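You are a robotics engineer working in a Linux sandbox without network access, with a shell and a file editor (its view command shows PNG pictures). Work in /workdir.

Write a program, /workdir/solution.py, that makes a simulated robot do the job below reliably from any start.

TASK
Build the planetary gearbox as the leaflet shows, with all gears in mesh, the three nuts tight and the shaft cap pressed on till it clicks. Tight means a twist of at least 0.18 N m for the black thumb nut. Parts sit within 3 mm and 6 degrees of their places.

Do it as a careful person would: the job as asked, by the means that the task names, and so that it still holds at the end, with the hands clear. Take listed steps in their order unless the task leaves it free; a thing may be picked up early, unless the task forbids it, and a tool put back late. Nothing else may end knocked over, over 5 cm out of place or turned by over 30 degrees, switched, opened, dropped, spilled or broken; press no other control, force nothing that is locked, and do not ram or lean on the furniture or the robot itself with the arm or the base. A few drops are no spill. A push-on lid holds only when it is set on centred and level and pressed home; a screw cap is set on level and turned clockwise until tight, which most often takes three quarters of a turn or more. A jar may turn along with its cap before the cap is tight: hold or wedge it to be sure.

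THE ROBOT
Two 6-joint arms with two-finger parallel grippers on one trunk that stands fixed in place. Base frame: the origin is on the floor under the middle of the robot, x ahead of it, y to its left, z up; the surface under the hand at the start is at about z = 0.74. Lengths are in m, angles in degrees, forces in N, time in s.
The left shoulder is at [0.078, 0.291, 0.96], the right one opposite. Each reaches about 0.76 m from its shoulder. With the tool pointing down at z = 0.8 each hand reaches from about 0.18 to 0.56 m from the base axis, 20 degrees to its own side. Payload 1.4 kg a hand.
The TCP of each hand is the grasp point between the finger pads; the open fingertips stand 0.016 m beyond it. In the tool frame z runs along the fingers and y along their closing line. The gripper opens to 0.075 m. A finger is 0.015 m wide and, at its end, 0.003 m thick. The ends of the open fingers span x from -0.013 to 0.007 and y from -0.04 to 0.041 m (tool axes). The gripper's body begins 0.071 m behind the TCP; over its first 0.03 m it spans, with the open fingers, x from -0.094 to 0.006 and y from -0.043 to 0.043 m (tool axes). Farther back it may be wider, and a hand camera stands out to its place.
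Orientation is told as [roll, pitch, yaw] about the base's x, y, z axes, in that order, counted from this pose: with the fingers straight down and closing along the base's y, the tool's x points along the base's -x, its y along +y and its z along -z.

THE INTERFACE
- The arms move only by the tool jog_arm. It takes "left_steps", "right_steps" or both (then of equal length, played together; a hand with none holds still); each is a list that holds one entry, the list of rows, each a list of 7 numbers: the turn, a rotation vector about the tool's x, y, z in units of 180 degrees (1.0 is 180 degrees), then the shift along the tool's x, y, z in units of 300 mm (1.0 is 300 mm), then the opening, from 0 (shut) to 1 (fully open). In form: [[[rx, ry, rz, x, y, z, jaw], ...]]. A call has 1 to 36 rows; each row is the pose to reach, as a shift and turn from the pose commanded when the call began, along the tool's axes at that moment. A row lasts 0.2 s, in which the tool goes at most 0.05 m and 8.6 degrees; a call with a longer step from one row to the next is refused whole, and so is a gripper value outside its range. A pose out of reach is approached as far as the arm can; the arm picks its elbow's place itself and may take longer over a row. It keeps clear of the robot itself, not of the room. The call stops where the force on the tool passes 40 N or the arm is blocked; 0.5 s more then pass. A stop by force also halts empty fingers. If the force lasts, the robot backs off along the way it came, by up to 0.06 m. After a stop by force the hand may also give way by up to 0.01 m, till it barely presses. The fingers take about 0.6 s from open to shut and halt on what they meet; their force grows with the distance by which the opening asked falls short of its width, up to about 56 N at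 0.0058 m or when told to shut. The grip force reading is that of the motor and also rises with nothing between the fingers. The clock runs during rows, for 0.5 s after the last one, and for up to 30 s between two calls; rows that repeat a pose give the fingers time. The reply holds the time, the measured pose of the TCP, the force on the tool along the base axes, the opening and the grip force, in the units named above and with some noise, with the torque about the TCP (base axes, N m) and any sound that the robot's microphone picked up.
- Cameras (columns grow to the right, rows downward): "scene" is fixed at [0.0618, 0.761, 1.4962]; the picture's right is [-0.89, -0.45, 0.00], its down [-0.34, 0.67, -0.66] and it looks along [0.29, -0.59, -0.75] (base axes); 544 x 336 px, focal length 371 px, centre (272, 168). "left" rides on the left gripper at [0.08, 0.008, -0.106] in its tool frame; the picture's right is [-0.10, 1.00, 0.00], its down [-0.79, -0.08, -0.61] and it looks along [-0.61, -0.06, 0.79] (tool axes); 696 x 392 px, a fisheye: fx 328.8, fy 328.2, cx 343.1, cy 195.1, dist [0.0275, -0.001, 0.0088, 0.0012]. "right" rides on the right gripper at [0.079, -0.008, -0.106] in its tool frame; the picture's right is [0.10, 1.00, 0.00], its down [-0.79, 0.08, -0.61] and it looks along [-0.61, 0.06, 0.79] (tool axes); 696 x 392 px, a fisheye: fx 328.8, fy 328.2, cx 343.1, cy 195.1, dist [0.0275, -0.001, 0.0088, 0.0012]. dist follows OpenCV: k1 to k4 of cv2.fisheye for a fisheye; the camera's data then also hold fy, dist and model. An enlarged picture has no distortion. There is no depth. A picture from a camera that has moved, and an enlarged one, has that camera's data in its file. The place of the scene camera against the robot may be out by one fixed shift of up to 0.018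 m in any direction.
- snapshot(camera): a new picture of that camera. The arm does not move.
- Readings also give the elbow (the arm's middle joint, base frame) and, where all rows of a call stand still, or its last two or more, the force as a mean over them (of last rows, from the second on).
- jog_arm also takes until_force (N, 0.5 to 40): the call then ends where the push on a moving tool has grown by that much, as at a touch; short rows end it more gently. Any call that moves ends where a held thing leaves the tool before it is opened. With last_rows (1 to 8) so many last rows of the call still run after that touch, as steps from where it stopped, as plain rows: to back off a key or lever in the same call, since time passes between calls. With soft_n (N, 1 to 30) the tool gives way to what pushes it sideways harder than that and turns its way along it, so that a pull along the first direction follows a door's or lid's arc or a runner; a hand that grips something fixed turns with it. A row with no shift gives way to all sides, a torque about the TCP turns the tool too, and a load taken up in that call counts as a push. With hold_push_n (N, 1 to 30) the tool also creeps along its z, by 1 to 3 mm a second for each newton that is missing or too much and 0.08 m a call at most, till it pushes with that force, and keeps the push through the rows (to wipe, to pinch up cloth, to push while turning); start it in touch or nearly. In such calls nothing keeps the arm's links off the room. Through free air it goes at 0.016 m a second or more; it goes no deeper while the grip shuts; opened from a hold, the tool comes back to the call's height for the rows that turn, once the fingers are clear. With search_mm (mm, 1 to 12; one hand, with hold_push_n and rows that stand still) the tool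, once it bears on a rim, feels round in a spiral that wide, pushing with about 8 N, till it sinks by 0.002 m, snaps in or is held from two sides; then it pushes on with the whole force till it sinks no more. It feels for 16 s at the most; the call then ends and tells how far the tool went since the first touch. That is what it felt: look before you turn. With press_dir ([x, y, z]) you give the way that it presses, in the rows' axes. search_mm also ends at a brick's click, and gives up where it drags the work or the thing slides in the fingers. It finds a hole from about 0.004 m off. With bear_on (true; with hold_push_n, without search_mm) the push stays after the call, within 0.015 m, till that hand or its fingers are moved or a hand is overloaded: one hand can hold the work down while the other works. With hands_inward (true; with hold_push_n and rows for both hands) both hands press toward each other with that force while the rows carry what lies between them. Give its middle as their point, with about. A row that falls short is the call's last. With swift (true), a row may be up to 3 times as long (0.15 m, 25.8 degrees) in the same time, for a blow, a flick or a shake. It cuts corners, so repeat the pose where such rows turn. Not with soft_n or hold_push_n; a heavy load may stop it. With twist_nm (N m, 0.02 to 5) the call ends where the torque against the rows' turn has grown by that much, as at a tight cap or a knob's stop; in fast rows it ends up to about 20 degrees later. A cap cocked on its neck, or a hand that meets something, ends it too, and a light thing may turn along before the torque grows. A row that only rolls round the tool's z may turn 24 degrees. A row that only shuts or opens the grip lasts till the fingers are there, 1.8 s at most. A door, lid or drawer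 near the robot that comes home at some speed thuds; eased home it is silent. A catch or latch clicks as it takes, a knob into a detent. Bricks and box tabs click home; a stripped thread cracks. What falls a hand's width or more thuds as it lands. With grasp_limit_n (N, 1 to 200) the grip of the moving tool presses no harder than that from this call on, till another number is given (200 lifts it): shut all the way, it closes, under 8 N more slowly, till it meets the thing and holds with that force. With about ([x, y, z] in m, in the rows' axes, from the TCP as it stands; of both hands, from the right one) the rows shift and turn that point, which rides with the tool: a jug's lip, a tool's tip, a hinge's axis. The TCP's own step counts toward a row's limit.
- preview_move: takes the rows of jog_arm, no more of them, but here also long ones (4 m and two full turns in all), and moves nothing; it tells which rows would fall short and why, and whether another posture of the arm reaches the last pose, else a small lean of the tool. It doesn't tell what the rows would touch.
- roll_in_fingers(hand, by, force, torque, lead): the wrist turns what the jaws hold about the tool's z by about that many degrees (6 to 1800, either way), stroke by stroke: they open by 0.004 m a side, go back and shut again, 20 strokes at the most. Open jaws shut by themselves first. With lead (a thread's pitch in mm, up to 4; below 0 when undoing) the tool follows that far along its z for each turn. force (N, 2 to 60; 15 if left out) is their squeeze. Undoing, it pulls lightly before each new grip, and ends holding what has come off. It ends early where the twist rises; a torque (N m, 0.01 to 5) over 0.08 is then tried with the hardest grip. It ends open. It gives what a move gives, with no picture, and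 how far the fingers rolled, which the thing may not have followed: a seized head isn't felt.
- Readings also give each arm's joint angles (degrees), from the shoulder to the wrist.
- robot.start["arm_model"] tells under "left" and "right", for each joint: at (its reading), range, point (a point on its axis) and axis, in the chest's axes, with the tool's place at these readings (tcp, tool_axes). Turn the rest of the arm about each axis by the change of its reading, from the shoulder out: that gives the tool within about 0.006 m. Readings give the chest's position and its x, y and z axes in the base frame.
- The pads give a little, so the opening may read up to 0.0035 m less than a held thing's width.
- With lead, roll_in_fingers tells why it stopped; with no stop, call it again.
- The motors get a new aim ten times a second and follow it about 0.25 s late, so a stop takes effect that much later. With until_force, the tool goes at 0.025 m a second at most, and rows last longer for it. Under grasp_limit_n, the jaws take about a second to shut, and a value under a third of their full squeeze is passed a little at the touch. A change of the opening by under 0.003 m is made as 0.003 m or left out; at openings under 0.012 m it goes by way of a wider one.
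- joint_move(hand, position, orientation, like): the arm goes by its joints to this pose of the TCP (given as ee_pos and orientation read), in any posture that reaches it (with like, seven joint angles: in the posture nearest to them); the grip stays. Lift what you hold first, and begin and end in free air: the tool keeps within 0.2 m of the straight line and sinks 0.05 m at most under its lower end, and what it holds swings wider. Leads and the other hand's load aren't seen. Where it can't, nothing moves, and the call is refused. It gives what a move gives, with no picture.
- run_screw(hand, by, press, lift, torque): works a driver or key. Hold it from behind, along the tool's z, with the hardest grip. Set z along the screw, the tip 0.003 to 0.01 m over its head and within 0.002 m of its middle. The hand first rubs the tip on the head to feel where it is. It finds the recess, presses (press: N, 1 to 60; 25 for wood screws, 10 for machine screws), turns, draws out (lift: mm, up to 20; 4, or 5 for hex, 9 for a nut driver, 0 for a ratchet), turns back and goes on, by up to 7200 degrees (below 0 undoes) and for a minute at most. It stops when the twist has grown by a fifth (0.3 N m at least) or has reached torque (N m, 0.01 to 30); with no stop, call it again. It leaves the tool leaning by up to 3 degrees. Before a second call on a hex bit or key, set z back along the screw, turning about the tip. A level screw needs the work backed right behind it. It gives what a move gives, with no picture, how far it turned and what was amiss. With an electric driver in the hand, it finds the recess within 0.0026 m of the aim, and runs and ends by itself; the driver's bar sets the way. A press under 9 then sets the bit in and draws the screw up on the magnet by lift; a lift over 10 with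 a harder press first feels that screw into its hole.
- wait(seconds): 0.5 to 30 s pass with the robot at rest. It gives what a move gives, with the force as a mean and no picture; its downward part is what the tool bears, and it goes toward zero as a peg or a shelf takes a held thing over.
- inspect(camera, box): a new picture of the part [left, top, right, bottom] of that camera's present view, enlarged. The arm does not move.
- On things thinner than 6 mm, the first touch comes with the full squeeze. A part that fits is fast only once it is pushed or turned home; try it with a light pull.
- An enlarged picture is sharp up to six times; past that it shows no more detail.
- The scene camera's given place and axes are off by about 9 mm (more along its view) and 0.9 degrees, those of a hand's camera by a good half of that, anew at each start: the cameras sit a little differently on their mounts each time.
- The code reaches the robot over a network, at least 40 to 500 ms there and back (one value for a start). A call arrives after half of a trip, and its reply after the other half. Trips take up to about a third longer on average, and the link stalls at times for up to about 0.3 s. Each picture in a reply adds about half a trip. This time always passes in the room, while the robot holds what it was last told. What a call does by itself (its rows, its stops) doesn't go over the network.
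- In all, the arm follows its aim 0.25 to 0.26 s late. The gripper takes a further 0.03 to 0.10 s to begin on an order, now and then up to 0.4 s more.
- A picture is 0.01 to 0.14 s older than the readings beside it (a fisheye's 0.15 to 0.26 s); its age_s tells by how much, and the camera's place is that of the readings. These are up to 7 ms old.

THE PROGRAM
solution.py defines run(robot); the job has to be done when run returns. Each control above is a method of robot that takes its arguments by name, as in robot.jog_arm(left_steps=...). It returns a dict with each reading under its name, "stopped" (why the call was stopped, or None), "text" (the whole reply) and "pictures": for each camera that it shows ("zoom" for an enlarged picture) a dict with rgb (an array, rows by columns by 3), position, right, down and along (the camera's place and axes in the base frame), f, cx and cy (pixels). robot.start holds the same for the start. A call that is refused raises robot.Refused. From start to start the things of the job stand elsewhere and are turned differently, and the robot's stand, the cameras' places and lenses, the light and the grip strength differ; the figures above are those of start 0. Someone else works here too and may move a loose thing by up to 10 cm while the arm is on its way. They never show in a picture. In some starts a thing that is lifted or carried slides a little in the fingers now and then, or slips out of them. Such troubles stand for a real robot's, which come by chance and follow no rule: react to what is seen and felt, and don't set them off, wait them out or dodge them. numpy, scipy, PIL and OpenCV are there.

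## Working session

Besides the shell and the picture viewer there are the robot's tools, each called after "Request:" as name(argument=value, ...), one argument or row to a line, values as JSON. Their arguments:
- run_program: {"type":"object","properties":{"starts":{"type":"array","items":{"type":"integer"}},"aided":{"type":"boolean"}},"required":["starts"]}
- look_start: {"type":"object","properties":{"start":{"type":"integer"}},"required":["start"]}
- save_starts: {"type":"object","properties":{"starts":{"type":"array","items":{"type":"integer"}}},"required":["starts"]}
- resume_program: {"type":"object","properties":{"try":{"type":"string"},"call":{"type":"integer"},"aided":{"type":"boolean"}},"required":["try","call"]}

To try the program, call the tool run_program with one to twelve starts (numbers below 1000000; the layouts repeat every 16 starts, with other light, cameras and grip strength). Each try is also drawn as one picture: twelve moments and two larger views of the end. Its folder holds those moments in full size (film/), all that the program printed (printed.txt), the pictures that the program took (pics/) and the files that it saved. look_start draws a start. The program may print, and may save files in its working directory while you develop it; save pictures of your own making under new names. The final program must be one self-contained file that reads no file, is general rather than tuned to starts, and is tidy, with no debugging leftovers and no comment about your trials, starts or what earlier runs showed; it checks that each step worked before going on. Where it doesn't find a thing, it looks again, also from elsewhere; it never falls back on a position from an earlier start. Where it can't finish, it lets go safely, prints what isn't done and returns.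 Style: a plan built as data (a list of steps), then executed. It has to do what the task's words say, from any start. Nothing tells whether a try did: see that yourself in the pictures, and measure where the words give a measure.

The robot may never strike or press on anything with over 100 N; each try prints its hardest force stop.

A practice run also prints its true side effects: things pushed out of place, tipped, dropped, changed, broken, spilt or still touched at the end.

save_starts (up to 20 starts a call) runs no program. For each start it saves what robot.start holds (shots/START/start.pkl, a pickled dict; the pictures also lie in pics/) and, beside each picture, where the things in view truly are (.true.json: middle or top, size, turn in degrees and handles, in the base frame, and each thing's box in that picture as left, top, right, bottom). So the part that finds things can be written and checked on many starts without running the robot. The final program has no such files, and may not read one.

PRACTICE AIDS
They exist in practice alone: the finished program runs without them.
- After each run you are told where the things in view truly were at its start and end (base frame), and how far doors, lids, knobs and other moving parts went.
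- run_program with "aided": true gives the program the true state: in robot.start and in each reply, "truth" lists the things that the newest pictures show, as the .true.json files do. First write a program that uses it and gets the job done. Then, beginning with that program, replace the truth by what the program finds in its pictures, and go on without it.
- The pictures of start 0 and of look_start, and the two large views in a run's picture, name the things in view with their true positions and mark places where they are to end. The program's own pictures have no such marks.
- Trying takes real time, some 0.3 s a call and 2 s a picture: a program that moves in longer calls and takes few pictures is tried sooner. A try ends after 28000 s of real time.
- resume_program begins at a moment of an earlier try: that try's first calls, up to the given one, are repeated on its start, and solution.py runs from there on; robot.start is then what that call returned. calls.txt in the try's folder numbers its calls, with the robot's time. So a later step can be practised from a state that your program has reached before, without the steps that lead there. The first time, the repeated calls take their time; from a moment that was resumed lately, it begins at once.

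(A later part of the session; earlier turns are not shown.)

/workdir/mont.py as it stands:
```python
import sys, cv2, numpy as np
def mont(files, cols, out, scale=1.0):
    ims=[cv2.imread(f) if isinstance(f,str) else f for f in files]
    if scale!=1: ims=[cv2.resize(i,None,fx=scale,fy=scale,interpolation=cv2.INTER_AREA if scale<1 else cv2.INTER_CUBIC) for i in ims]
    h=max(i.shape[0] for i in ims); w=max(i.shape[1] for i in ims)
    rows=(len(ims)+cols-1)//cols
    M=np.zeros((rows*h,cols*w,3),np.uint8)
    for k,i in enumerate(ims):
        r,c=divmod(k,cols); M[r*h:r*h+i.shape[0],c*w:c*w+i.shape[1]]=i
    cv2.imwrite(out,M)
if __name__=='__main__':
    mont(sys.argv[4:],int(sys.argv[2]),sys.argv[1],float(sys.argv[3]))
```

View /workdir/v/m.png

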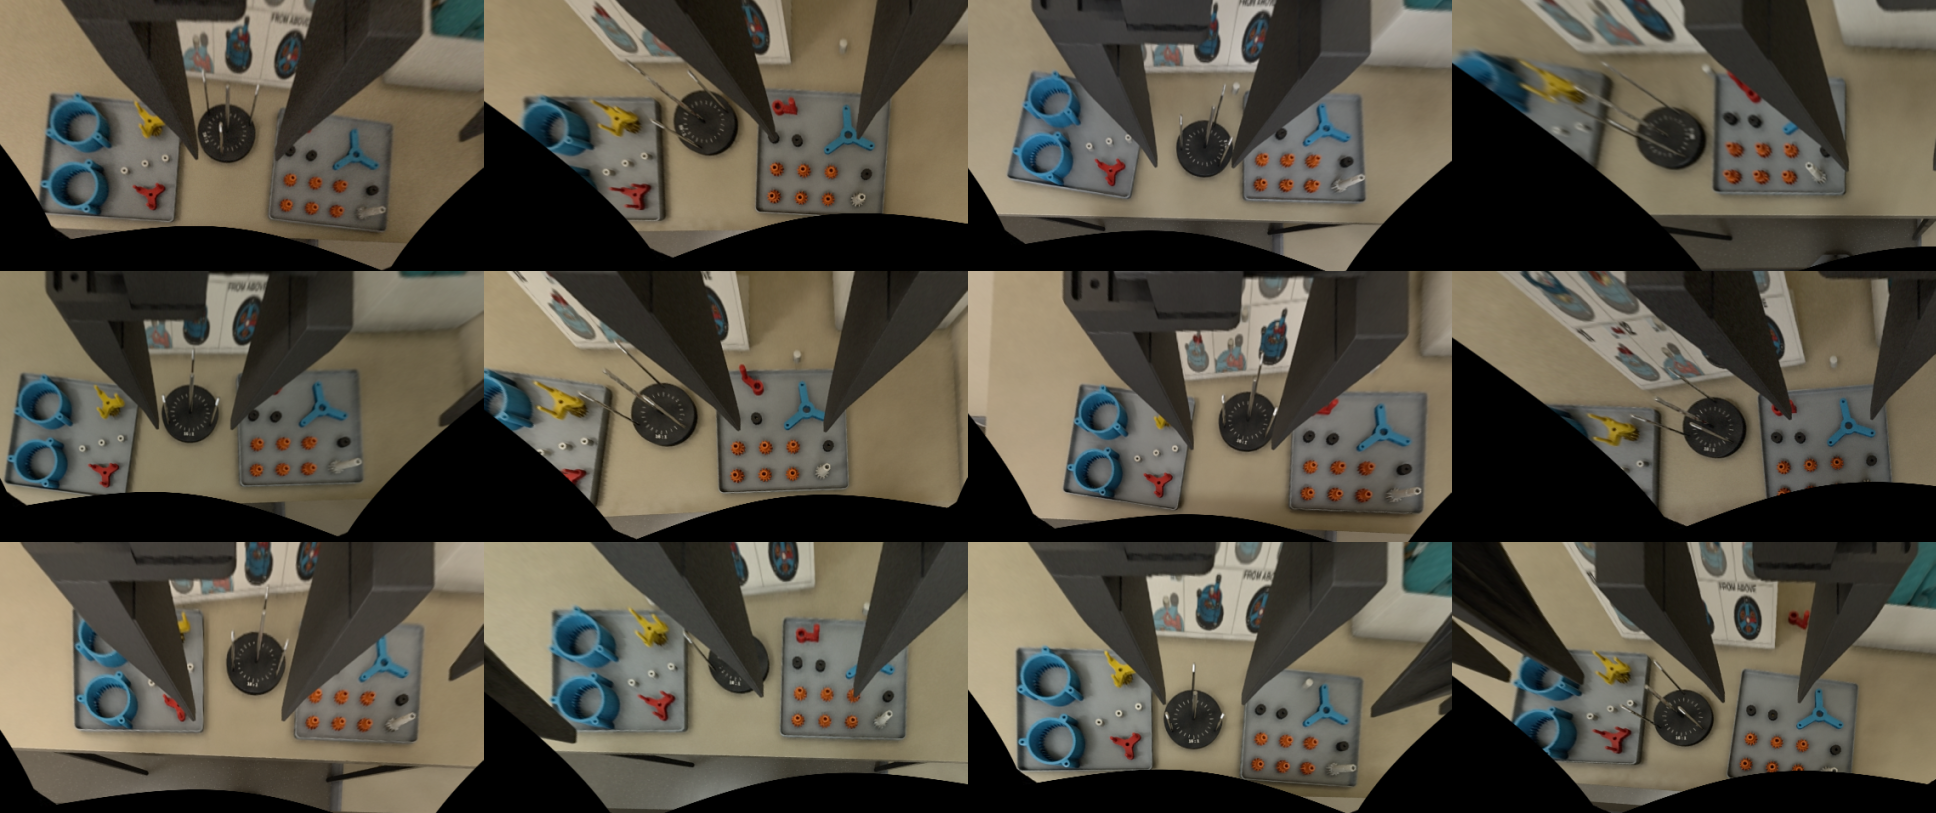

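```bash
cd /workdir && ls -la . src runs
```

```text
.:
total 80
drwxr-xr-x  9 agent agent 4096 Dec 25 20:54 .
drwxr-xr-x 22 root  root  4096 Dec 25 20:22 ..
drwxr-xr-x  2 agent agent 4096 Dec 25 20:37 __pycache__
-rw-r--r--  1 agent agent 3857 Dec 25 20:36 dev.py
-rw-r--r--  1 agent agent  366 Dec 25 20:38 gv.py
-rw-r--r--  1 agent agent 3255 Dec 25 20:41 load.py
-rw-r--r--  1 agent agent 3065 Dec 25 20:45 mk.py
-rw-r--r--  1 agent agent  633 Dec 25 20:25 mont.py
drwxr-xr-x  2 agent agent 4096 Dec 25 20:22 pics
drwxr-xr-x 10 agent agent 4096 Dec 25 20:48 runs
drwxr-xr-x 18 agent agent 4096 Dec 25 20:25 shots
-rw-r--r--  1 agent agent 1158 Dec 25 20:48 solution.py
drwxr-xr-x  2 agent agent 4096 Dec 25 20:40 src
drwxr-xr-x  3 agent agent 4096 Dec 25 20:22 start0
-rw-r--r--  1 agent agent 1147 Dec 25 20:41 t1.py
-rw-r--r--  1 agent agent 1471 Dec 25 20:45 t2.py
-rw-r--r--  1 agent agent 3396 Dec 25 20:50 t3.py
-rw-r--r--  1 agent agent 1195 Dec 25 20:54 t4.py
drwxr-xr-x  2 agent agent 4096 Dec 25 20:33 v

runs:
total 40
drwxr-xr-x 10 agent agent 4096 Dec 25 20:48 .
drwxr-xr-x  9 agent agent 4096 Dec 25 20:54 ..
drwxr-xr-x  4 agent agent 4096 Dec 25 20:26 002_start0
drwxr-xr-x  4 agent agent 4096 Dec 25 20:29 003_start0
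drwxr-xr-x  4 agent agent 4096 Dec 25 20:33 004_start0
drwxr-xr-x  4 agent agent 4096 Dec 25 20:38 005_start2
drwxr-xr-x  4 agent agent 4096 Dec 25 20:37 005_start5
drwxr-xr-x  4 agent agent 4096 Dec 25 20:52 006_start13
drwxr-xr-x  4 agent agent 4096 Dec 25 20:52 006_start14
drwxr-xr-x  4 agent agent 4096 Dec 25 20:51 006_start3

src:
total 36
drwxr-xr-x 2 agent agent 4096 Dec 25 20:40 .
drwxr-xr-x 9 agent agent 4096 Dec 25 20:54 ..
-rw-r--r-- 1 agent agent 1776 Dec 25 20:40 a_geom.py
-rw-r--r-- 1 agent agent 6012 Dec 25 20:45 b_shape.py
-rw-r--r-- 1 agent agent 3121 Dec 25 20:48 c_parts.py
-rw-r--r-- 1 agent agent 8589 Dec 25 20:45 d_fit.py
```

```bash
cd /workdir && cat src/a_geom.py src/b_shape.py src/c_parts.py src/d_fit.py
```

```text
import itertools

import cv2
import numpy as np
from scipy.spatial.transform import Rotation

# ------------------------------------------------------------------ poses (4 x 4, mm, degrees)

UP = np.array([0.0, 0.0, 1.0])


def pose(xyz=(0, 0, 0), turn=None):
    m = np.eye(4)
    m[:3, 3] = xyz
    if turn is not None:
        m[:3, :3] = turn
    return m


def spin(degrees):
    """Rotation matrix of a rotation vector given in degrees."""
    return Rotation.from_rotvec(np.asarray(degrees, float), degrees=True).as_matrix()


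def rotvec(turn):
    return Rotation.from_matrix(turn[:3, :3]).as_rotvec(degrees=True)


def upright(xyz, yaw=0.0):
    return pose(xyz, spin(UP * yaw))


def inverse(m):
    return pose(-m[:3, :3].T @ m[:3, 3], m[:3, :3].T)


def apply(m, points):
    return np.asarray(points, float) @ m[:3, :3].T + m[:3, 3]


def shifted(m, xyz):
    return pose(m[:3, 3] + xyz, m[:3, :3])


def turned(m, degrees, about):
    """The pose m turned by a rotation vector about a point."""
    r = spin(degrees)
    return pose(about + r @ (m[:3, 3] - about), r @ m[:3, :3])


def difference(m, reference):
    """Shift and turn that take the reference to m, along the reference's axes."""
    d = inverse(reference) @ m
    return np.r_[d[:3, 3], rotvec(d)]


def nudged(m, step):
    return m @ pose(step[:3], spin(step[3:]))


def yaw_of(m):
    return np.degrees(np.arctan2(m[1, 0] - m[0, 1], m[0, 0] + m[1, 1]))


def lean_of(m):
    return np.degrees(np.arccos(np.clip(m[2, 2], -1, 1)))


def wrap(angle, period=360.0):
    return (angle + period / 2) % period - period / 2


def polar(radius, degrees):
    a = np.radians(degrees)
    return np.stack([radius * np.cos(a), radius * np.sin(a)], -1)


def norm(v):
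    return np.linalg.norm(v, axis=-1)
# ------------------------------------------------------------------ shapes made of upright slabs


def circle(radius, at=(0, 0)):
    return polar(radius, np.linspace(0, 360, int(24 + 2 * radius), endpoint=False)) + at


def hole(radius, at=(0, 0)):
    return circle(radius, at)[::-1]


def rotated(loop, degrees):
    return np.asarray(loop, float) @ spin(UP * degrees)[:2, :2].T


class Slab:
    """Outlines (anticlockwise) and holes (clockwise) extruded from z0 to z1."""
    CELL = 0.25

    def __init__(self, loops, z0, z1, step=1.0, tone=0, seen=True):
        self.loops = [np.asarray(loop, float) for loop in loops]
        self.z0, self.z1, self.step, self.tone, self.seen = z0, z1, step, tone, seen
        corners = np.vstack(self.loops)
        self.low = corners.min(0) - 1
        self.size = np.ceil((corners.max(0) + 1 - self.low) / self.CELL).astype(int)
        self.mask = np.zeros(self.size[::-1], np.uint8)
        cv2.fillPoly(self.mask, [np.round((loop - self.low) / self.CELL * 16).astype(np.int32)
                                 for loop in self.loops], 1, shift=4)
        self.core = cv2.erode(self.mask, cv2.getStructuringElement(cv2.MORPH_ELLIPSE, (5, 5)))
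        self.middle = (corners.min(0) + corners.max(0)) / 2
        self.radius = norm(corners - self.middle).max()

    def covers(self, xy, mask):
        i = np.clip(((xy - self.low) / self.CELL + 0.5).astype(int), 0, self.size - 1)
        return mask[i[..., 1], i[..., 0]] > 0

    def holds(self, p):
        return (p[:, 2] > self.z0) & (p[:, 2] < self.z1) & self.covers(p[:, :2], self.mask)

    def hides(self, p, eye):
        """Which of the points p lie behind this slab as seen from the eye."""
        hidden = np.zeros(len(p), bool)
        margin = 0.3
        if self.z1 - self.z0 < 2 * margin:
            return hidden
        ray = eye - p
        rise = np.where(np.abs(ray[:, 2]) < 1e-6, 1e-6, ray[:, 2])
        ta, tb = (self.z0 + margin - p[:, 2]) / rise, (self.z1 - margin - p[:, 2]) / rise
        run = norm(ray[:, :2]) + 1e-6
        nearest = ((self.middle - p[:, :2]) * ray[:, :2]).sum(1) / run ** 2
        miss = norm(p[:, :2] + nearest[:, None] * ray[:, :2] - self.middle)
        half = np.sqrt(np.maximum(self.radius ** 2 - miss ** 2, 0)) / run
        t0 = np.maximum.reduce([np.minimum(ta, tb), nearest - half, np.zeros(len(p))])
        t1 = np.minimum.reduce([np.maximum(ta, tb), nearest + half, np.ones(len(p))])
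        k = np.flatnonzero(t1 > t0)
        if len(k):
            count = int(np.clip(((t1 - t0) * run)[k].max() / 1.2, 4, 30))
            t = t0[k, None] + (t1 - t0)[k, None] * np.linspace(0, 1, count)
            hidden[k] = self.covers(p[k, None, :2] + t[..., None] * ray[k, None, :2], self.core).any(1)
        return hidden

    def rims(self):
        """Rows of point, outward normal, and +1 on the top rim or -1 on the bottom rim."""
        rows = []
        for loop in self.loops:
            side = np.roll(loop, -1, 0) - loop
            ends = np.r_[0, np.cumsum(norm(side))]
            count = max(12, int(ends[-1] / self.step))
            s = (np.arange(count) + 0.5) * ends[-1] / count
            k = np.searchsorted(ends, s) - 1
            along = side[k] / norm(side[k])[:, None]
            xy = loop[k] + along * (s - ends[k])[:, None]
            for z, face in ((self.z1, 1), (self.z0, -1)):
                rows.append(np.c_[xy, np.full(count, z), along[:, 1], -along[:, 0], np.tile([0, face], (count, 1))])
        return np.vstack(rows)

    def flanks(self, eye):
        """Rows as in rims, with 0 last, along the upright edges of the silhouette."""
        rows = [np.zeros((0, 7))]
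        z = np.arange(self.z0 + 1, self.z1 - 0.5, self.step)
        for loop in self.loops:
            side = np.roll(loop, -1, 0) - loop
            out = np.c_[side[:, 1], -side[:, 0]] / norm(side)[:, None]
            facing = ((eye[:2] - loop) * out).sum(1) > 0
            before = np.roll(out, 1, 0)
            convex = before[:, 0] * out[:, 1] - before[:, 1] * out[:, 0] > 0
            for k in np.flatnonzero((facing != np.roll(facing, 1)) & convex):
                n = (out[k] + before[k]) / norm(out[k] + before[k])
                rows.append(np.c_[np.tile(loop[k], (len(z), 1)), z, np.tile([*n, 0, 0], (len(z), 1))])
        return np.vstack(rows)


class Shape:
    """A rigid part: its slabs, the turn after which it looks the same, and its colour."""

    def __init__(self, slabs, period=0, colour=None):
        self.slabs, self.period, self.colour = slabs, period, colour
        self.rims = [self.exposed(s, s.rims()) if s.seen else np.zeros((0, 7)) for s in slabs]
        self.radius = max(norm(np.vstack(s.loops)).max() for s in slabs)
        self.height = max(s.z1 for s in slabs)

    def exposed(self, slab, rows):
        probe = rows[:, :3] + rows[:, 3:6] * 0.4 - np.outer(rows[:, 6], UP) * 0.3
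        buried = np.zeros(len(rows), bool)
        for other in self.slabs:
            if other is not slab:
                buried |= other.holds(probe)
        return rows[~buried]

    def hides(self, p, eye):
        hidden = np.zeros(len(p), bool)
        for slab in self.slabs:
            k = np.flatnonzero(~hidden)
            hidden[k] = slab.hides(p[k], eye)
        return hidden

    def edges(self, eye):
        """The edges in sight of the eye. Rows of point, normal, face, is-silhouette, slab number."""
        found = []
        for number, (slab, rims) in enumerate(zip(self.slabs, self.rims)):
            if not slab.seen:
                continue
            rows = np.vstack([rims, self.exposed(slab, slab.flanks(eye))])
            ray = eye - rows[:, :3]
            wall, face = (ray * rows[:, 3:6]).sum(1) > 0, ray[:, 2] * rows[:, 6] > 0
            flank = rows[:, 6] == 0
            found.append(np.c_[rows, flank | (wall != face), np.full(len(rows), number)][wall | face | flank])
        rows = np.vstack(found)
        return rows[~self.hides(rows[:, :3] + 0.15 * rows[:, 3:6], eye)]
# ------------------------------------------------------------------ the kit (mm; z = 0 is a part's underside)

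THIRDS = (0, 120, 240)
POST_CIRCLE, PIN_CIRCLE = 62.0, 30.0
PLATE_TOP, POST_TOP, SHAFT_TOP = 14.0, 100.0, 110.0


def spoke(start, end, half_width, degrees):
    tip = polar(half_width, np.linspace(-90, 90, 7)) + [end, 0]
    return rotated([(start, -half_width), *tip, (start, half_width)], degrees)


def wedge(r0, w0, r1, w1, degrees=0):
    return rotated([(r0, -w0), (r1, -w1), (r1, w1), (r0, w0)], degrees)


def pin(radius, at, z0, z1, step, bevel=1.0):
    return [Slab([circle(radius, at)], z0, z1 - bevel, step), Slab([circle(radius - bevel, at)], z1 - bevel - 0.5, z1, step)]


def gear(phase):
    tooth = [(11.6, -1.88), (14.2, -2.08), (17.1, -0.77), (17.1, 0.77), (14.2, 2.08), (11.6, 1.88)]
    return [Slab([np.vstack([rotated(tooth, phase + a) for a in range(0, 360, 30)])], 1.3, 8.6),
            Slab([circle(11.9)], 0.4, 9.8)]


def carrier(z):
    slabs = [Slab([circle(13), hole(4.4)], z + 0.5, z + 7.8)]
    for a in THIRDS:
        slabs += [Slab([spoke(8, PIN_CIRCLE, 8.48, a)], z + 0.5, z + 7.8), *pin(4, polar(PIN_CIRCLE, a), z + 7.8, z + 26.1, 0.7)]
    return slabs


def hexagon(radius, phase):
    return polar(radius, np.arange(0, 360, 60) + phase)


FLUTES = np.arange(0, 360, 5)
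SHAPES = {
    "base": Shape([Slab([circle(74.9)], 2.9, 12.9, 2.0, tone=-1),
                   Slab([wedge(42, 0.35, 49, 0.35, a) for a in range(0, 360, 15)], PLATE_TOP, PLATE_TOP + 0.01, 1.5, tone=1),
                   *pin(4, (0, 0), PLATE_TOP, SHAFT_TOP, 2.0),
                   *(s for a in THIRDS for s in pin(2.75, polar(POST_CIRCLE, a), PLATE_TOP, POST_TOP, 2.0, 0.8))], 120),
    "spacer": Shape([Slab([circle(8), hole(3.38)], 0.4, 9.55, 0.5)], 0, "white"),
    "red carrier": Shape(carrier(2), 120, "red"),
    "yellow carrier": Shape([*carrier(20), *gear(15), Slab([circle(8)], 9.8, 21)], 120, "yellow"),
    "ring": Shape([Slab([circle(53.95), hole(47.9)], 0.5, 27.45, 2.0),
                   *(Slab([spoke(52, POST_CIRCLE, 8, a), hole(3.3, polar(POST_CIRCLE, a))], 0.5, 27.45) for a in THIRDS),
                   Slab([wedge(43.2, 0.83, 48.1, 3.78, a) for a in range(5, 360, 10)], 1.4, 8.4, 1.5)], 120, "blue"),
    "planet": Shape([*gear(0), Slab([circle(8), hole(4.3)], 9.8, 18.7, 0.6)], 30, "orange"),
    "sun": Shape([*gear(15), Slab([circle(9)], 9.8, 34.7), Slab([hexagon(8.63, 0), hole(4.3)], 34.7, 46, 0.6)], 60, "white"),
    "bridge": Shape([Slab([circle(19.95), hole(9.55)], 0.5, 7.8),
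                     *(Slab([spoke(14, POST_CIRCLE, 8.97, a), hole(3.36, polar(POST_CIRCLE, a))], 0.5, 7.8, 1.2)
                       for a in THIRDS)], 120, "blue"),
    "nut": Shape([Slab([polar(12.5 + 0.43 * np.cos(np.radians(12 * FLUTES)), FLUTES), hole(3.15)], 0.5, 9.7, 0.7, tone=-1)],
                 30, "black"),
    "crank": Shape([Slab([circle(14), hexagon(8.94, 30)[::-1]], 0, 10.9), Slab([wedge(11, 6.9, 45, 6.9)], 0.2, 8.6),
                    Slab([circle(7, (38, 0))], 8.6, 30)], 360, "red"),
    "cap": Shape([Slab([circle(9)], 0.3, 13.5, 0.5)], 0, "white"),
}
# ------------------------------------------------------------------ fitting shapes to pictures


class View:
    """A picture without distortion, and the camera's pose when it was taken."""

    def __init__(self, rgb, f, cx, cy, camera):
        self.rgb = np.asarray(rgb, np.float32)
        self.f, self.centre, self.camera = f, np.array([cx, cy]), camera
        grey = self.rgb.mean(2, keepdims=True)
        scale = 1 / max(np.percentile(grey, 85), 40)
        self.signal = cv2.GaussianBlur(np.dstack([grey, self.rgb - grey]) * scale, (0, 0), 1.0)
        self.fields = {}

    def project(self, points):
        p = apply(inverse(self.camera), points)
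        return self.f * p[..., :2] / np.maximum(p[..., 2:], 1) + self.centre

    def ray(self, pixel):
        return self.camera[:3, :3] @ np.r_[(np.asarray(pixel) - self.centre) / self.f, 1]

    def on_level(self, pixel, z):
        ray, eye = self.ray(pixel), self.camera[:3, 3]
        return eye + ray * (z - eye[2]) / ray[2]

    def inside(self, pixels, margin=4):
        return ((pixels > margin) & (pixels < np.array(self.rgb.shape[1::-1]) - 1 - margin)).all(-1)

    def scale_at(self, point):
        """Pixels to the millimetre."""
        return self.f / apply(inverse(self.camera), point)[2]

    def directions(self, shrink):
        """Edge directions (as doubled angles) of the picture made smaller, fading with weak contrast."""
        if shrink not in self.fields:
            small = cv2.GaussianBlur(self.signal, (0, 0), 0.5 * shrink)[::shrink, ::shrink]
            gx, gy = (cv2.Sobel(small, cv2.CV_32F, *d, scale=1 / 8) for d in ((1, 0), (0, 1)))
            c, s = (gx * gx - gy * gy).sum(2), 2 * (gx * gy).sum(2)
            strength = np.hypot(c, s)
            fade = 1 / (np.sqrt(strength + 1e-9) * (np.sqrt(strength) + 0.03))
            self.fields[shrink] = [cv2.GaussianBlur(a * fade, (0, 0), 0.7) for a in (c, s)]
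        return self.fields[shrink]


class Outline:
    """The edges of a posed shape that a view should show, less those that other bodies hide."""

    def __init__(self, view, shape, at, others=()):
        eye = view.camera[:3, 3]
        rows = shape.edges(apply(inverse(at), eye))
        world = apply(at, rows[:, :3])
        keep = view.inside(view.project(world))
        for other, other_at in others:
            k = np.flatnonzero(keep)
            keep[k] = ~other.hides(apply(inverse(other_at), world[k]), apply(inverse(other_at), eye))
        self.view, self.rows = view, rows[keep]
        self.points, self.out, face = self.rows[:, :3], self.rows[:, 3:6], self.rows[:, 6]
        self.along = np.where(face[:, None] == 0, UP, np.cross(UP, self.out))
        tones = np.array([slab.tone for slab in shape.slabs])
        self.tone = tones[self.rows[:, 8].astype(int)] * self.rows[:, 7]
        self.weight = np.where(self.rows[:, 7] > 0, 1.0, 0.35)
        self.place(at)

    def place(self, at):
        self.pixels = self.view.project(apply(at, self.points))
        d = self.view.project(apply(at, self.points + 0.05 * self.along)) - self.pixels
        self.normals = np.c_[d[:, 1], -d[:, 0]] / (norm(d)[:, None] + 1e-9)
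        away = self.view.project(apply(at, self.points + 0.05 * (self.out + np.outer(self.rows[:, 6], UP))))
        self.normals *= np.where(((away - self.pixels) * self.normals).sum(1) < 0, -1, 1)[:, None]

    def slopes(self, at):
        """How far each edge moves across itself, in pixels, for each unit of a nudge of the pose."""
        columns = [self.view.project(apply(nudged(at, 0.01 * e), self.points)) - self.pixels for e in np.eye(6)]
        return np.stack([(c * self.normals).sum(1) for c in columns], 1) / 0.01

    def peaks(self, reach):
        """Edges of the picture within reach across each edge of the shape: their offsets and strengths."""
        s = np.arange(-reach - 2, reach + 3, dtype=np.float32)
        at = self.pixels[:, None] + s[None, :, None] * self.normals[:, None]
        side = self.normals[:, None, ::-1] * [1.5, -1.5]
        strip = sum(cv2.remap(self.view.signal, (at + k * side).astype(np.float32), None, cv2.INTER_LINEAR,
                              borderMode=cv2.BORDER_REPLICATE) for k in (-1, 0, 1)) / 3
        change = (strip[:, 2:] - strip[:, :-2]) / 2
        g = norm(change)
        a, b, c = g[:, :-2], g[:, 1:-1], g[:, 2:]
        offset = s[2:-2] + 0.5 * (a - c) / np.minimum(a - 2 * b + c, -1e-9)
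        peak = (b >= a) & (b > c)
        strength = np.where(peak, b * b / (b * b + 0.015 ** 2) * (b / b.max(1, keepdims=True).clip(1e-6)) ** 0.5, 0)
        wrong_way = change[:, 1:-1, 0] * self.tone[:, None] > 0
        return np.where(peak, offset, 0), np.where(wrong_way, 0.15 * strength, strength)


class Fit:
    """A pose found in a view, its spread (covariance of a nudge), and the share of edges that agree."""

    def __init__(self, at, spread, score, count):
        self.at, self.spread, self.score, self.count = at, spread, score, count


def spread_of(shift, turn):
    return np.diag(np.r_[np.broadcast_to(shift, 3), np.broadcast_to(turn, 3)].astype(float) ** 2)


def match(offsets, strengths, width):
    """For each edge the offset that it is drawn to, and how sure that is."""
    likely = strengths * np.exp(-0.5 * (offsets / width) ** 2)
    best = likely.argmax(1)[:, None]
    top = np.take_along_axis(likely, best, 1)[:, 0]
    return np.take_along_axis(offsets, best, 1)[:, 0], top * top / (likely.sum(1) + 0.1)


def refine(view, shape, at, prior, spread, others=(), reach=1.5):
    """Pulls a shape's edges onto the picture's from within reach (mm), weighed against a prior pose."""
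    firm = np.linalg.inv(spread)
    scale = view.scale_at(at[:3, 3])
    information, score, count = firm, 0.0, 0
    for width in np.geomspace(max(reach * scale, 2.0), max(0.12 * scale, 0.9), 5):
        outline = Outline(view, shape, at, others)
        count = len(outline.points)
        if count < 20:
            return Fit(at, spread, 0.0, count)
        for _ in range(3):
            offsets, strengths = outline.peaks(int(2.5 * width + 2))
            offset, sure = match(offsets, strengths, width)
            slopes = outline.slopes(at)
            weight = sure * outline.weight / (0.1 * scale + 0.3) ** 2 * min(0.25, 60 / count)
            information = slopes.T @ (slopes * weight[:, None]) + firm
            at = nudged(at, np.linalg.solve(information, slopes.T @ (weight * offset) - firm @ difference(at, prior)))
            outline.place(at)
        near = (strengths * (np.abs(offsets) < max(1.5, 0.25 * scale))).max(1)
        score = (near * outline.weight).sum() / outline.weight.sum()
    return Fit(at, np.linalg.inv(information), score, count)


def search(view, shape, at, reach, yaws=(0,), others=(), keep=3):
    """The likeliest poses among shifts across the line of sight (mm) and turns about the shape's axis."""
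    scale = view.scale_at(at[:3, 3])
    shrink = max(1, int(round(scale * np.clip(shape.radius / 30, 0.45, 1.3))))
    fields = view.directions(shrink)
    span = int(np.ceil(reach * scale / shrink))
    padded = [np.pad(a, span + 1) for a in fields]
    found = []
    for yaw in yaws:
        trial = at @ upright((0, 0, 0), yaw)
        outline = Outline(view, shape, trial, others)
        if len(outline.points) < 20:
            continue
        cells = np.round(outline.pixels / shrink).astype(int)
        low, size = cells.min(0), np.ptp(cells, axis=0) + 1
        nx, ny = outline.normals.T
        total = 0
        for field, value in zip(padded, (nx * nx - ny * ny, 2 * nx * ny)):
            stencil = np.zeros(size[::-1], np.float32)
            np.add.at(stencil, tuple((cells - low).T[::-1]), value * outline.weight / outline.weight.sum())
            window = field[low[1] + 1:low[1] + size[1] + 2 * span + 1, low[0] + 1:low[0] + size[0] + 2 * span + 1]
            total = total + cv2.matchTemplate(window, stencil, cv2.TM_CCORR)
        tops = np.argwhere(total == cv2.dilate(total, np.ones((7, 7))))
        for y, x in sorted(tops, key=lambda t: -total[tuple(t)])[:keep]:
            across = view.camera[:3, :2] @ (np.array([x - span, y - span]) * shrink / scale)
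            found.append((total[y, x], yaw, shifted(trial, across)))
    chosen = []
    for score, yaw, trial in sorted(found, key=lambda f: -f[0]):
        if len(chosen) < keep and not any(norm(trial[:3, 3] - t[:3, 3]) < 3 and abs(wrap(yaw - y, shape.period or 360)) < 9
                                          for y, t in chosen):
            chosen.append((yaw, trial))
    return [trial for _, trial in chosen]
```

```bash
cd /workdir && cat dev.py load.py t3.py
```

```text
import numpy as np, pickle, time
from scipy.spatial.transform import Rotation as Rot
R0=np.diag([-1.,1,-1])
def RofO(o): return Rot.from_euler('xyz',o,degrees=True).as_matrix()@R0
def fish(pic,X):
    d=np.atleast_2d(X)-pic['position']; x,y,z=d@pic['right'],d@pic['down'],d@pic['along']
    if 'dist' not in pic: return np.c_[pic['f']*x/z+pic['cx'],pic['f']*y/z+pic['cy']]
    r=np.hypot(x,y)+1e-12; t=np.arctan2(r,z); k=pic['dist']; td=t*(1+k[0]*t**2+k[1]*t**4+k[2]*t**6+k[3]*t**8)
    return np.c_[pic['f']*td*x/r+pic['cx'],pic['fy']*td*y/r+pic['cy']]
class Arm:
    def __init__(s,robot,side):
        s.r=robot;s.side=side;st=robot.start
        s.P=np.array(st[side+'_ee_pos']);s.R=RofO(st[side+'_orientation']);s.last=st;s.jaw=st[side+'_finger_gap']/0.075
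        s.cam=robot.start['pictures'].get(side) or robot.snapshot(camera=side)['pictures'][side]
        c=s.cam; s.cp=s.R.T@(c['position']-s.P); s.cR=s.R.T@np.c_[c['right'],c['down'],c['along']]
        s.log=[]
    def go(s,p,o,jaw=None,hold=2,step=0.03,**kw):
        if jaw is not None: s.jaw=jaw
        Rt=RofO(o) if np.ndim(o)==1 else o
        d=s.R.T@(np.array(p)-s.P); rv=Rot.from_matrix(s.R.T@Rt).as_rotvec()
        n=int(max(1,np.ceil(np.linalg.norm(d)/step),np.ceil(np.degrees(np.linalg.norm(rv))/7)))
        rows=[list(rv/np.pi*k/n)+list(d/0.3*k/n)+[s.jaw] for k in range(1,n+1)]
        rows+= [rows[-1]]*hold
        r=s.r.jog_arm(**{s.side+'_steps':[rows]},**kw)
        s.P=np.array(p,float);s.R=Rt;s.last=r
        e=(np.array(r[s.side+'_ee_pos'])-s.P)*1000
        if np.linalg.norm(e)>3 or r['stopped']: print('err',np.round(p,3),np.round(e,1),r['stopped'],r[s.side+'_joint angles'])
        return r
    def pic(s):
        c=dict(s.cam); R=RofO(s.last[s.side+'_orientation']); c['position']=np.array(s.last[s.side+'_ee_pos'])+R@s.cp
        c['right'],c['down'],c['along']=(R@s.cR).T; return c
    def shot(s,tag,X=None,half=None):
        if X is None: r=s.r.snapshot(camera=s.side); p=r['pictures'][s.side]
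        else:
            c=s.pic(); u=fish(c,np.array(X))[0]; h=max(58,half/np.linalg.norm(np.array(X)-c['position'])*c['f'])
            b=[int(max(0,u[0]-h)),int(max(0,u[1]-h)),int(min(696,u[0]+h)),int(min(392,u[1]+h))]
            r=s.r.inspect(camera=s.side,box=b); p=r['pictures']['zoom']
        s.log.append(dict(tag=tag,side=s.side,pic=p,q=s.last[s.side+'_joint angles'],pos=s.last[s.side+'_ee_pos'],ori=s.last[s.side+'_orientation'],gap=s.last[s.side+'_finger_gap'],cmd=(s.P,s.R)))
        return p
    def aim(s,X,dist,o,ang=0):
        """put X on the camera ray that is ang degrees above the optical axis"""
        R=RofO(o); a=np.radians(ang); ray=R@s.cR@np.array([0,-np.sin(a),np.cos(a)])
        return s.go(np.array(X)-ray*dist-R@s.cp,R)

def ik(side,p,R):
    w=np.array(p)-0.044*R[:,0]-0.1664*R[:,2]-[0.06,0.3 if side=='left' else -0.3,0.9602]
    az=np.arctan2(w[1],w[0]); u=np.array([np.cos(az),np.sin(az),0]); n=np.array([-u[1],u[0],0]); z=R[:,2]
    phi=np.arctan2(z@u,z[2])%(2*np.pi); x0=np.cos(phi)*u-np.sin(phi)*np.array([0,0,1.])
    roll=np.arctan2(R[:,0]@np.cross(z,x0),R[:,0]@x0)
    r=w@u-0.02-0.0739*np.sin(phi); h=w[2]-0.0739*np.cos(phi); d=np.hypot(r,h); a,b=0.264,0.2523
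    if d>a+b-1e-4: return None
    q2=np.arctan2(r,h)-np.arccos((a*a+d*d-b*b)/(2*a*d)); q4=np.pi-np.arccos((a*a+b*b-d*d)/(2*a*b))+np.radians(13.75)
    return np.degrees([az,q2,q4,phi-q2-q4,np.arcsin(z@n),roll])
def ok(side,p,R):
    q=ik(side,p,R); return q is not None and 25<q[2]<165 and abs(q[3])<86.5 and abs(q[4])<80 and abs(q[5])<115
_go=Arm.go
def go2(s,p,o,**kw):
    Rt=RofO(o) if np.ndim(o)==1 else o
    if not ok(s.side,p,Rt): print('unreachable',np.round(p,3),o if np.ndim(o)==1 else '',ik(s.side,p,Rt)); return None
    s.P=np.array(s.last[s.side+'_ee_pos']); s.R=RofO(s.last[s.side+'_orientation'])
    return _go(s,p,Rt,**kw)
Arm.go=go2
import glob,pickle,sys
for _f in sorted(glob.glob('/workdir/src/[a-y]_*.py')): exec(compile(open(_f).read(),_f,'exec'))
from mont import mont
def view_of(p):
    R=np.c_[p['right'],p['down'],p['along']]; u,s,vt=np.linalg.svd(R)
    return View(p['rgb'],p['f'],p['cx'],p['cy'],pose(np.array(p['position'])*1000,u@vt))
def draw(view,items,scale=1,gamma=0.7,crop=None):
    im=(255*(view.rgb[...,::-1]/255)**gamma).astype(np.uint8)
    if scale!=1: im=cv2.resize(im,None,fx=scale,fy=scale,interpolation=cv2.INTER_CUBIC)
    im=np.ascontiguousarray(im); allp=[]
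    for k,(shape,at) in enumerate(items):
        o=Outline(view,shape,at,[it for j,it in enumerate(items) if j!=k]); allp.append(o.pixels)
        for p,sil in zip(o.pixels,o.rows[:,7]):
            cv2.circle(im,tuple(int(v) for v in ((p+0.5)*scale-0.5)*16),14,(0,255,0) if sil else (255,0,255),-1,cv2.LINE_AA,4)
    if crop and len(allp[0]):
        lo=np.maximum(allp[0].min(0)-15,0)*scale; hi=(allp[0].max(0)+15)*scale
        im=im[int(lo[1]):int(hi[1]),int(lo[0]):int(hi[0])]; s=crop/max(im.shape[:2]); im=cv2.resize(im,None,fx=s,fy=s,interpolation=cv2.INTER_AREA if s<1 else cv2.INTER_CUBIC)
    return im
from scipy.spatial import cKDTree
np.set_printoptions(precision=2,suppress=True,linewidth=170)
def solve_shape(make,par,views,ats,free,reach=(2,1,0.6,0.4,0.3,0.3),prior=None,psig=1.5,others=None,verbose=True):
    """joint Gauss-Newton on shape parameters and one pose per view; prior: list of (mean,spread)"""
    par=dict(par); p0=dict(par); ats=list(ats)
    for R in reach:
        S=make(par); Sd=[make({**par,k:par[k]+0.05}) for k in free]; n=len(free)
        H=np.zeros((n+6*len(views),)*2); g=np.zeros(len(H)); sc=[]
        for i,v in enumerate(views):
            ot=others[i] if others else ()
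            pm,ps=prior[i] if prior else (ats[i],spread_of(10,3))
            f=refine(v,S,ats[i],pm,ps,ot,reach=R); ats[i]=at=f.at; sc.append(f.score)
            o=Outline(v,S,at,ot); s=v.scale_at(at[:3,3]); w=max(R*s*0.7,1)
            off,sure=match(*o.peaks(int(2.5*w+2)),w); W=sure*o.weight/(0.1*s+0.3)**2*0.25
            J=np.zeros((len(off),len(H))); J[:,n+6*i:n+6*i+6]=o.slopes(at)
            key=lambda r:np.c_[r[:,:3],r[:,3:5]*2,r[:,6]*10,r[:,8]*100]
            for k,S2 in enumerate(Sd):
                r2=S2.edges(apply(inverse(at),v.camera[:3,3])); d,j=cKDTree(key(r2)).query(key(o.rows))
                dp=r2[j,:3]-o.points; nn=o.out+r2[j,3:6]; nn/=norm(nn)[:,None]
                dp=(dp*nn).sum(1)[:,None]*nn+np.outer(dp[:,2]*np.abs(o.rows[:,6]),UP)
                dp[norm(dp)>0.2]=0
                J[:,k]=((v.project(apply(at,o.points+dp))-o.pixels)*o.normals).sum(1)/0.05
            H+=J.T@(J*W[:,None]); g+=J.T@(W*off); F=np.linalg.inv(ps)
            H[n+6*i:n+6*i+6,n+6*i:n+6*i+6]+=F; g[n+6*i:n+6*i+6]-=F@difference(at,pm)
        for k,name in enumerate(free): H[k,k]+=1/psig**2; g[k]-=(par[name]-p0[name])/psig**2
        x=np.linalg.solve(H,g); sd=np.sqrt(np.diag(np.linalg.inv(H)))
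        for k,name in enumerate(free): par[name]+=x[k]
        ats=[nudged(a,x[n+6*i:n+6*i+6]) for i,a in enumerate(ats)]
    if verbose: print('  '.join(f'{k}={par[k]:.2f}({sd[j]:.2f})' for j,k in enumerate(free)),'| scores',np.round(sc,2))
    return par,ats
from load import *
from dev import ik,RofO
import os
def fits(run):
    if os.path.exists(run+'/fits.pkl'): return pickle.load(open(run+'/fits.pkl','rb'))
    L,T=pickle.load(open(run+'/log.pkl','rb')); b=T['gearbox base']; B=upright([b['centre'][0]*1000,b['centre'][1]*1000,740],b['yaw']+90); S=SHAPES['base']; out=[]
    for e in L:
        if e['tag']=='fing': continue
        v=view_of(e['pic'])
        fs=[refine(v,S,c,c,spread_of(15,3),reach=r) for c in search(v,S,B,45,np.arange(-6,7,3)) for r in (2,4)]
        f=max(fs,key=lambda f:f.score); f=refine(v,S,f.at,f.at,spread_of(15,3),reach=1)
        out.append(dict(tag=e['tag'],cam=v.camera,at=f.at,spread=f.spread,score=f.score,pos=e['pos'],ori=e['ori'],q=e['q']))
    pickle.dump((out,B),open(run+'/fits.pkl','wb')); return out,B
def axes(side,tool):
    q=np.radians(ik(side,tool[:3,3]/1000,tool[:3,:3])); A=np.array([60,300 if side=='left' else -300,960.2])
    u=np.array([np.cos(q[0]),np.sin(q[0]),0]); n=np.cross(UP,u); d=lambda a:np.sin(a)*u+np.cos(a)*UP
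    S=A+20*u; E=S+264*d(q[1]); W=E+252.3*d(q[1]+q[2]-np.radians(13.75)); phi=q[1]+q[2]+q[3]; W2=W+73.9*d(phi)
    return np.degrees(q),[(A,UP),(S,n),(E,n),(W,n),(W2,np.cross(n,d(phi))),(W2,tool[:3,2])]
def moments(ax,tool):
    (A,_),(S,n),(E,_),(W,_),(W2,a5),_=ax; G=W2+70*tool[:3,2]
    M=[((S+E)/2,1.4),((E+W)/2,1.0),(W,0.5),((W+W2)/2,0.4),(G,0.9)]
    first=[0,0,1,3,4,4]
    return np.array([sum(np.cross((c-p)/1000,-9.81*m*UP)@a for c,m in M[first[j]:]) for j,(p,a) in enumerate(ax)])
from scipy.optimize import least_squares
def analyse(run,terms):
    F,B=fits(run); rows=[]; qp=None; sg=np.zeros(6)
    for f in F:
        tool=pose(np.array(f['pos'])*1000,RofO(f['ori'])); q,ax=axes('left',tool)
        if qp is not None: sg=np.where(abs(q-qp)>0.15,np.sign(q-qp),sg)
        qp=q; f.update(ax=ax,qq=q,sg=sg.copy(),tau=moments(ax,tool))
    names=dict(base=(6,[10,10,10,2,2,2]),off=(6,[2]*6),mount=(6,[4,4,4,.5,.5,.5]),sag=(6,[.3,.3,.3,1,1,1]),back=(6,[.3]*6),gain=(6,[1]*6),sgn=(6,[.3]*6))
    def model(x,f):
        p={};i=0
        for t in terms: p[t]=x[i:i+6]; i+=6
        z=np.zeros(6); d=p.get('off',z)+p.get('sag',z)*f['tau']+p.get('back',z)*f['sg']+p.get('gain',z)*(f['qq']-[0,20,90,60,0,0])/60+p.get('sgn',z)*np.tanh(f['tau']/0.1)
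        c=nudged(f['cam'],p['mount'])
        for (pt,a),dj in list(zip(f['ax'],d))[::-1]: c=turned(c,a*dj,pt)
        return shifted(turned(c,p['base'][3:],np.array([60,300,900.])),p['base'][:3])
    G=[f for f in F if f['score']>0.6]
    def res(x,raw=False):
        r=np.array([difference(model(x,f)@inverse(f['cam'])@f['at'],B) for f in G])
        if raw: return r
        return np.r_[(r/[.5,.5,.5,.15,.15,.15]).ravel(),x/np.concatenate([names[t][1] for t in terms])]
    s=least_squares(res,np.zeros(6*len(terms)),loss='soft_l1'); r=res(s.x,True)
    print(run[-7:],terms[3:],len(G),len(F),'rms',np.sqrt((r**2).mean(0)))
    return s.x,r,G
if __name__=='__main__':
  for run in ['runs/006_start3','runs/006_start13','runs/006_start14']:
    for ex in ([],['sag'],['sag','back'],['sag','gain'],['sag','back','gain','sgn']):
        terms=['base','off','mount']+ex
        x,r,G=analyse(run,terms)
        if len(ex)==4 or ex==['sag']:
            for i,t in enumerate(terms): print('     ',t,x[6*i:6*i+6])
  print(np.array([np.r_[np.array(f['pos'])*1000,rr,f['score']] for f,rr in zip(G,r) if f['tag']=='fine']))
```

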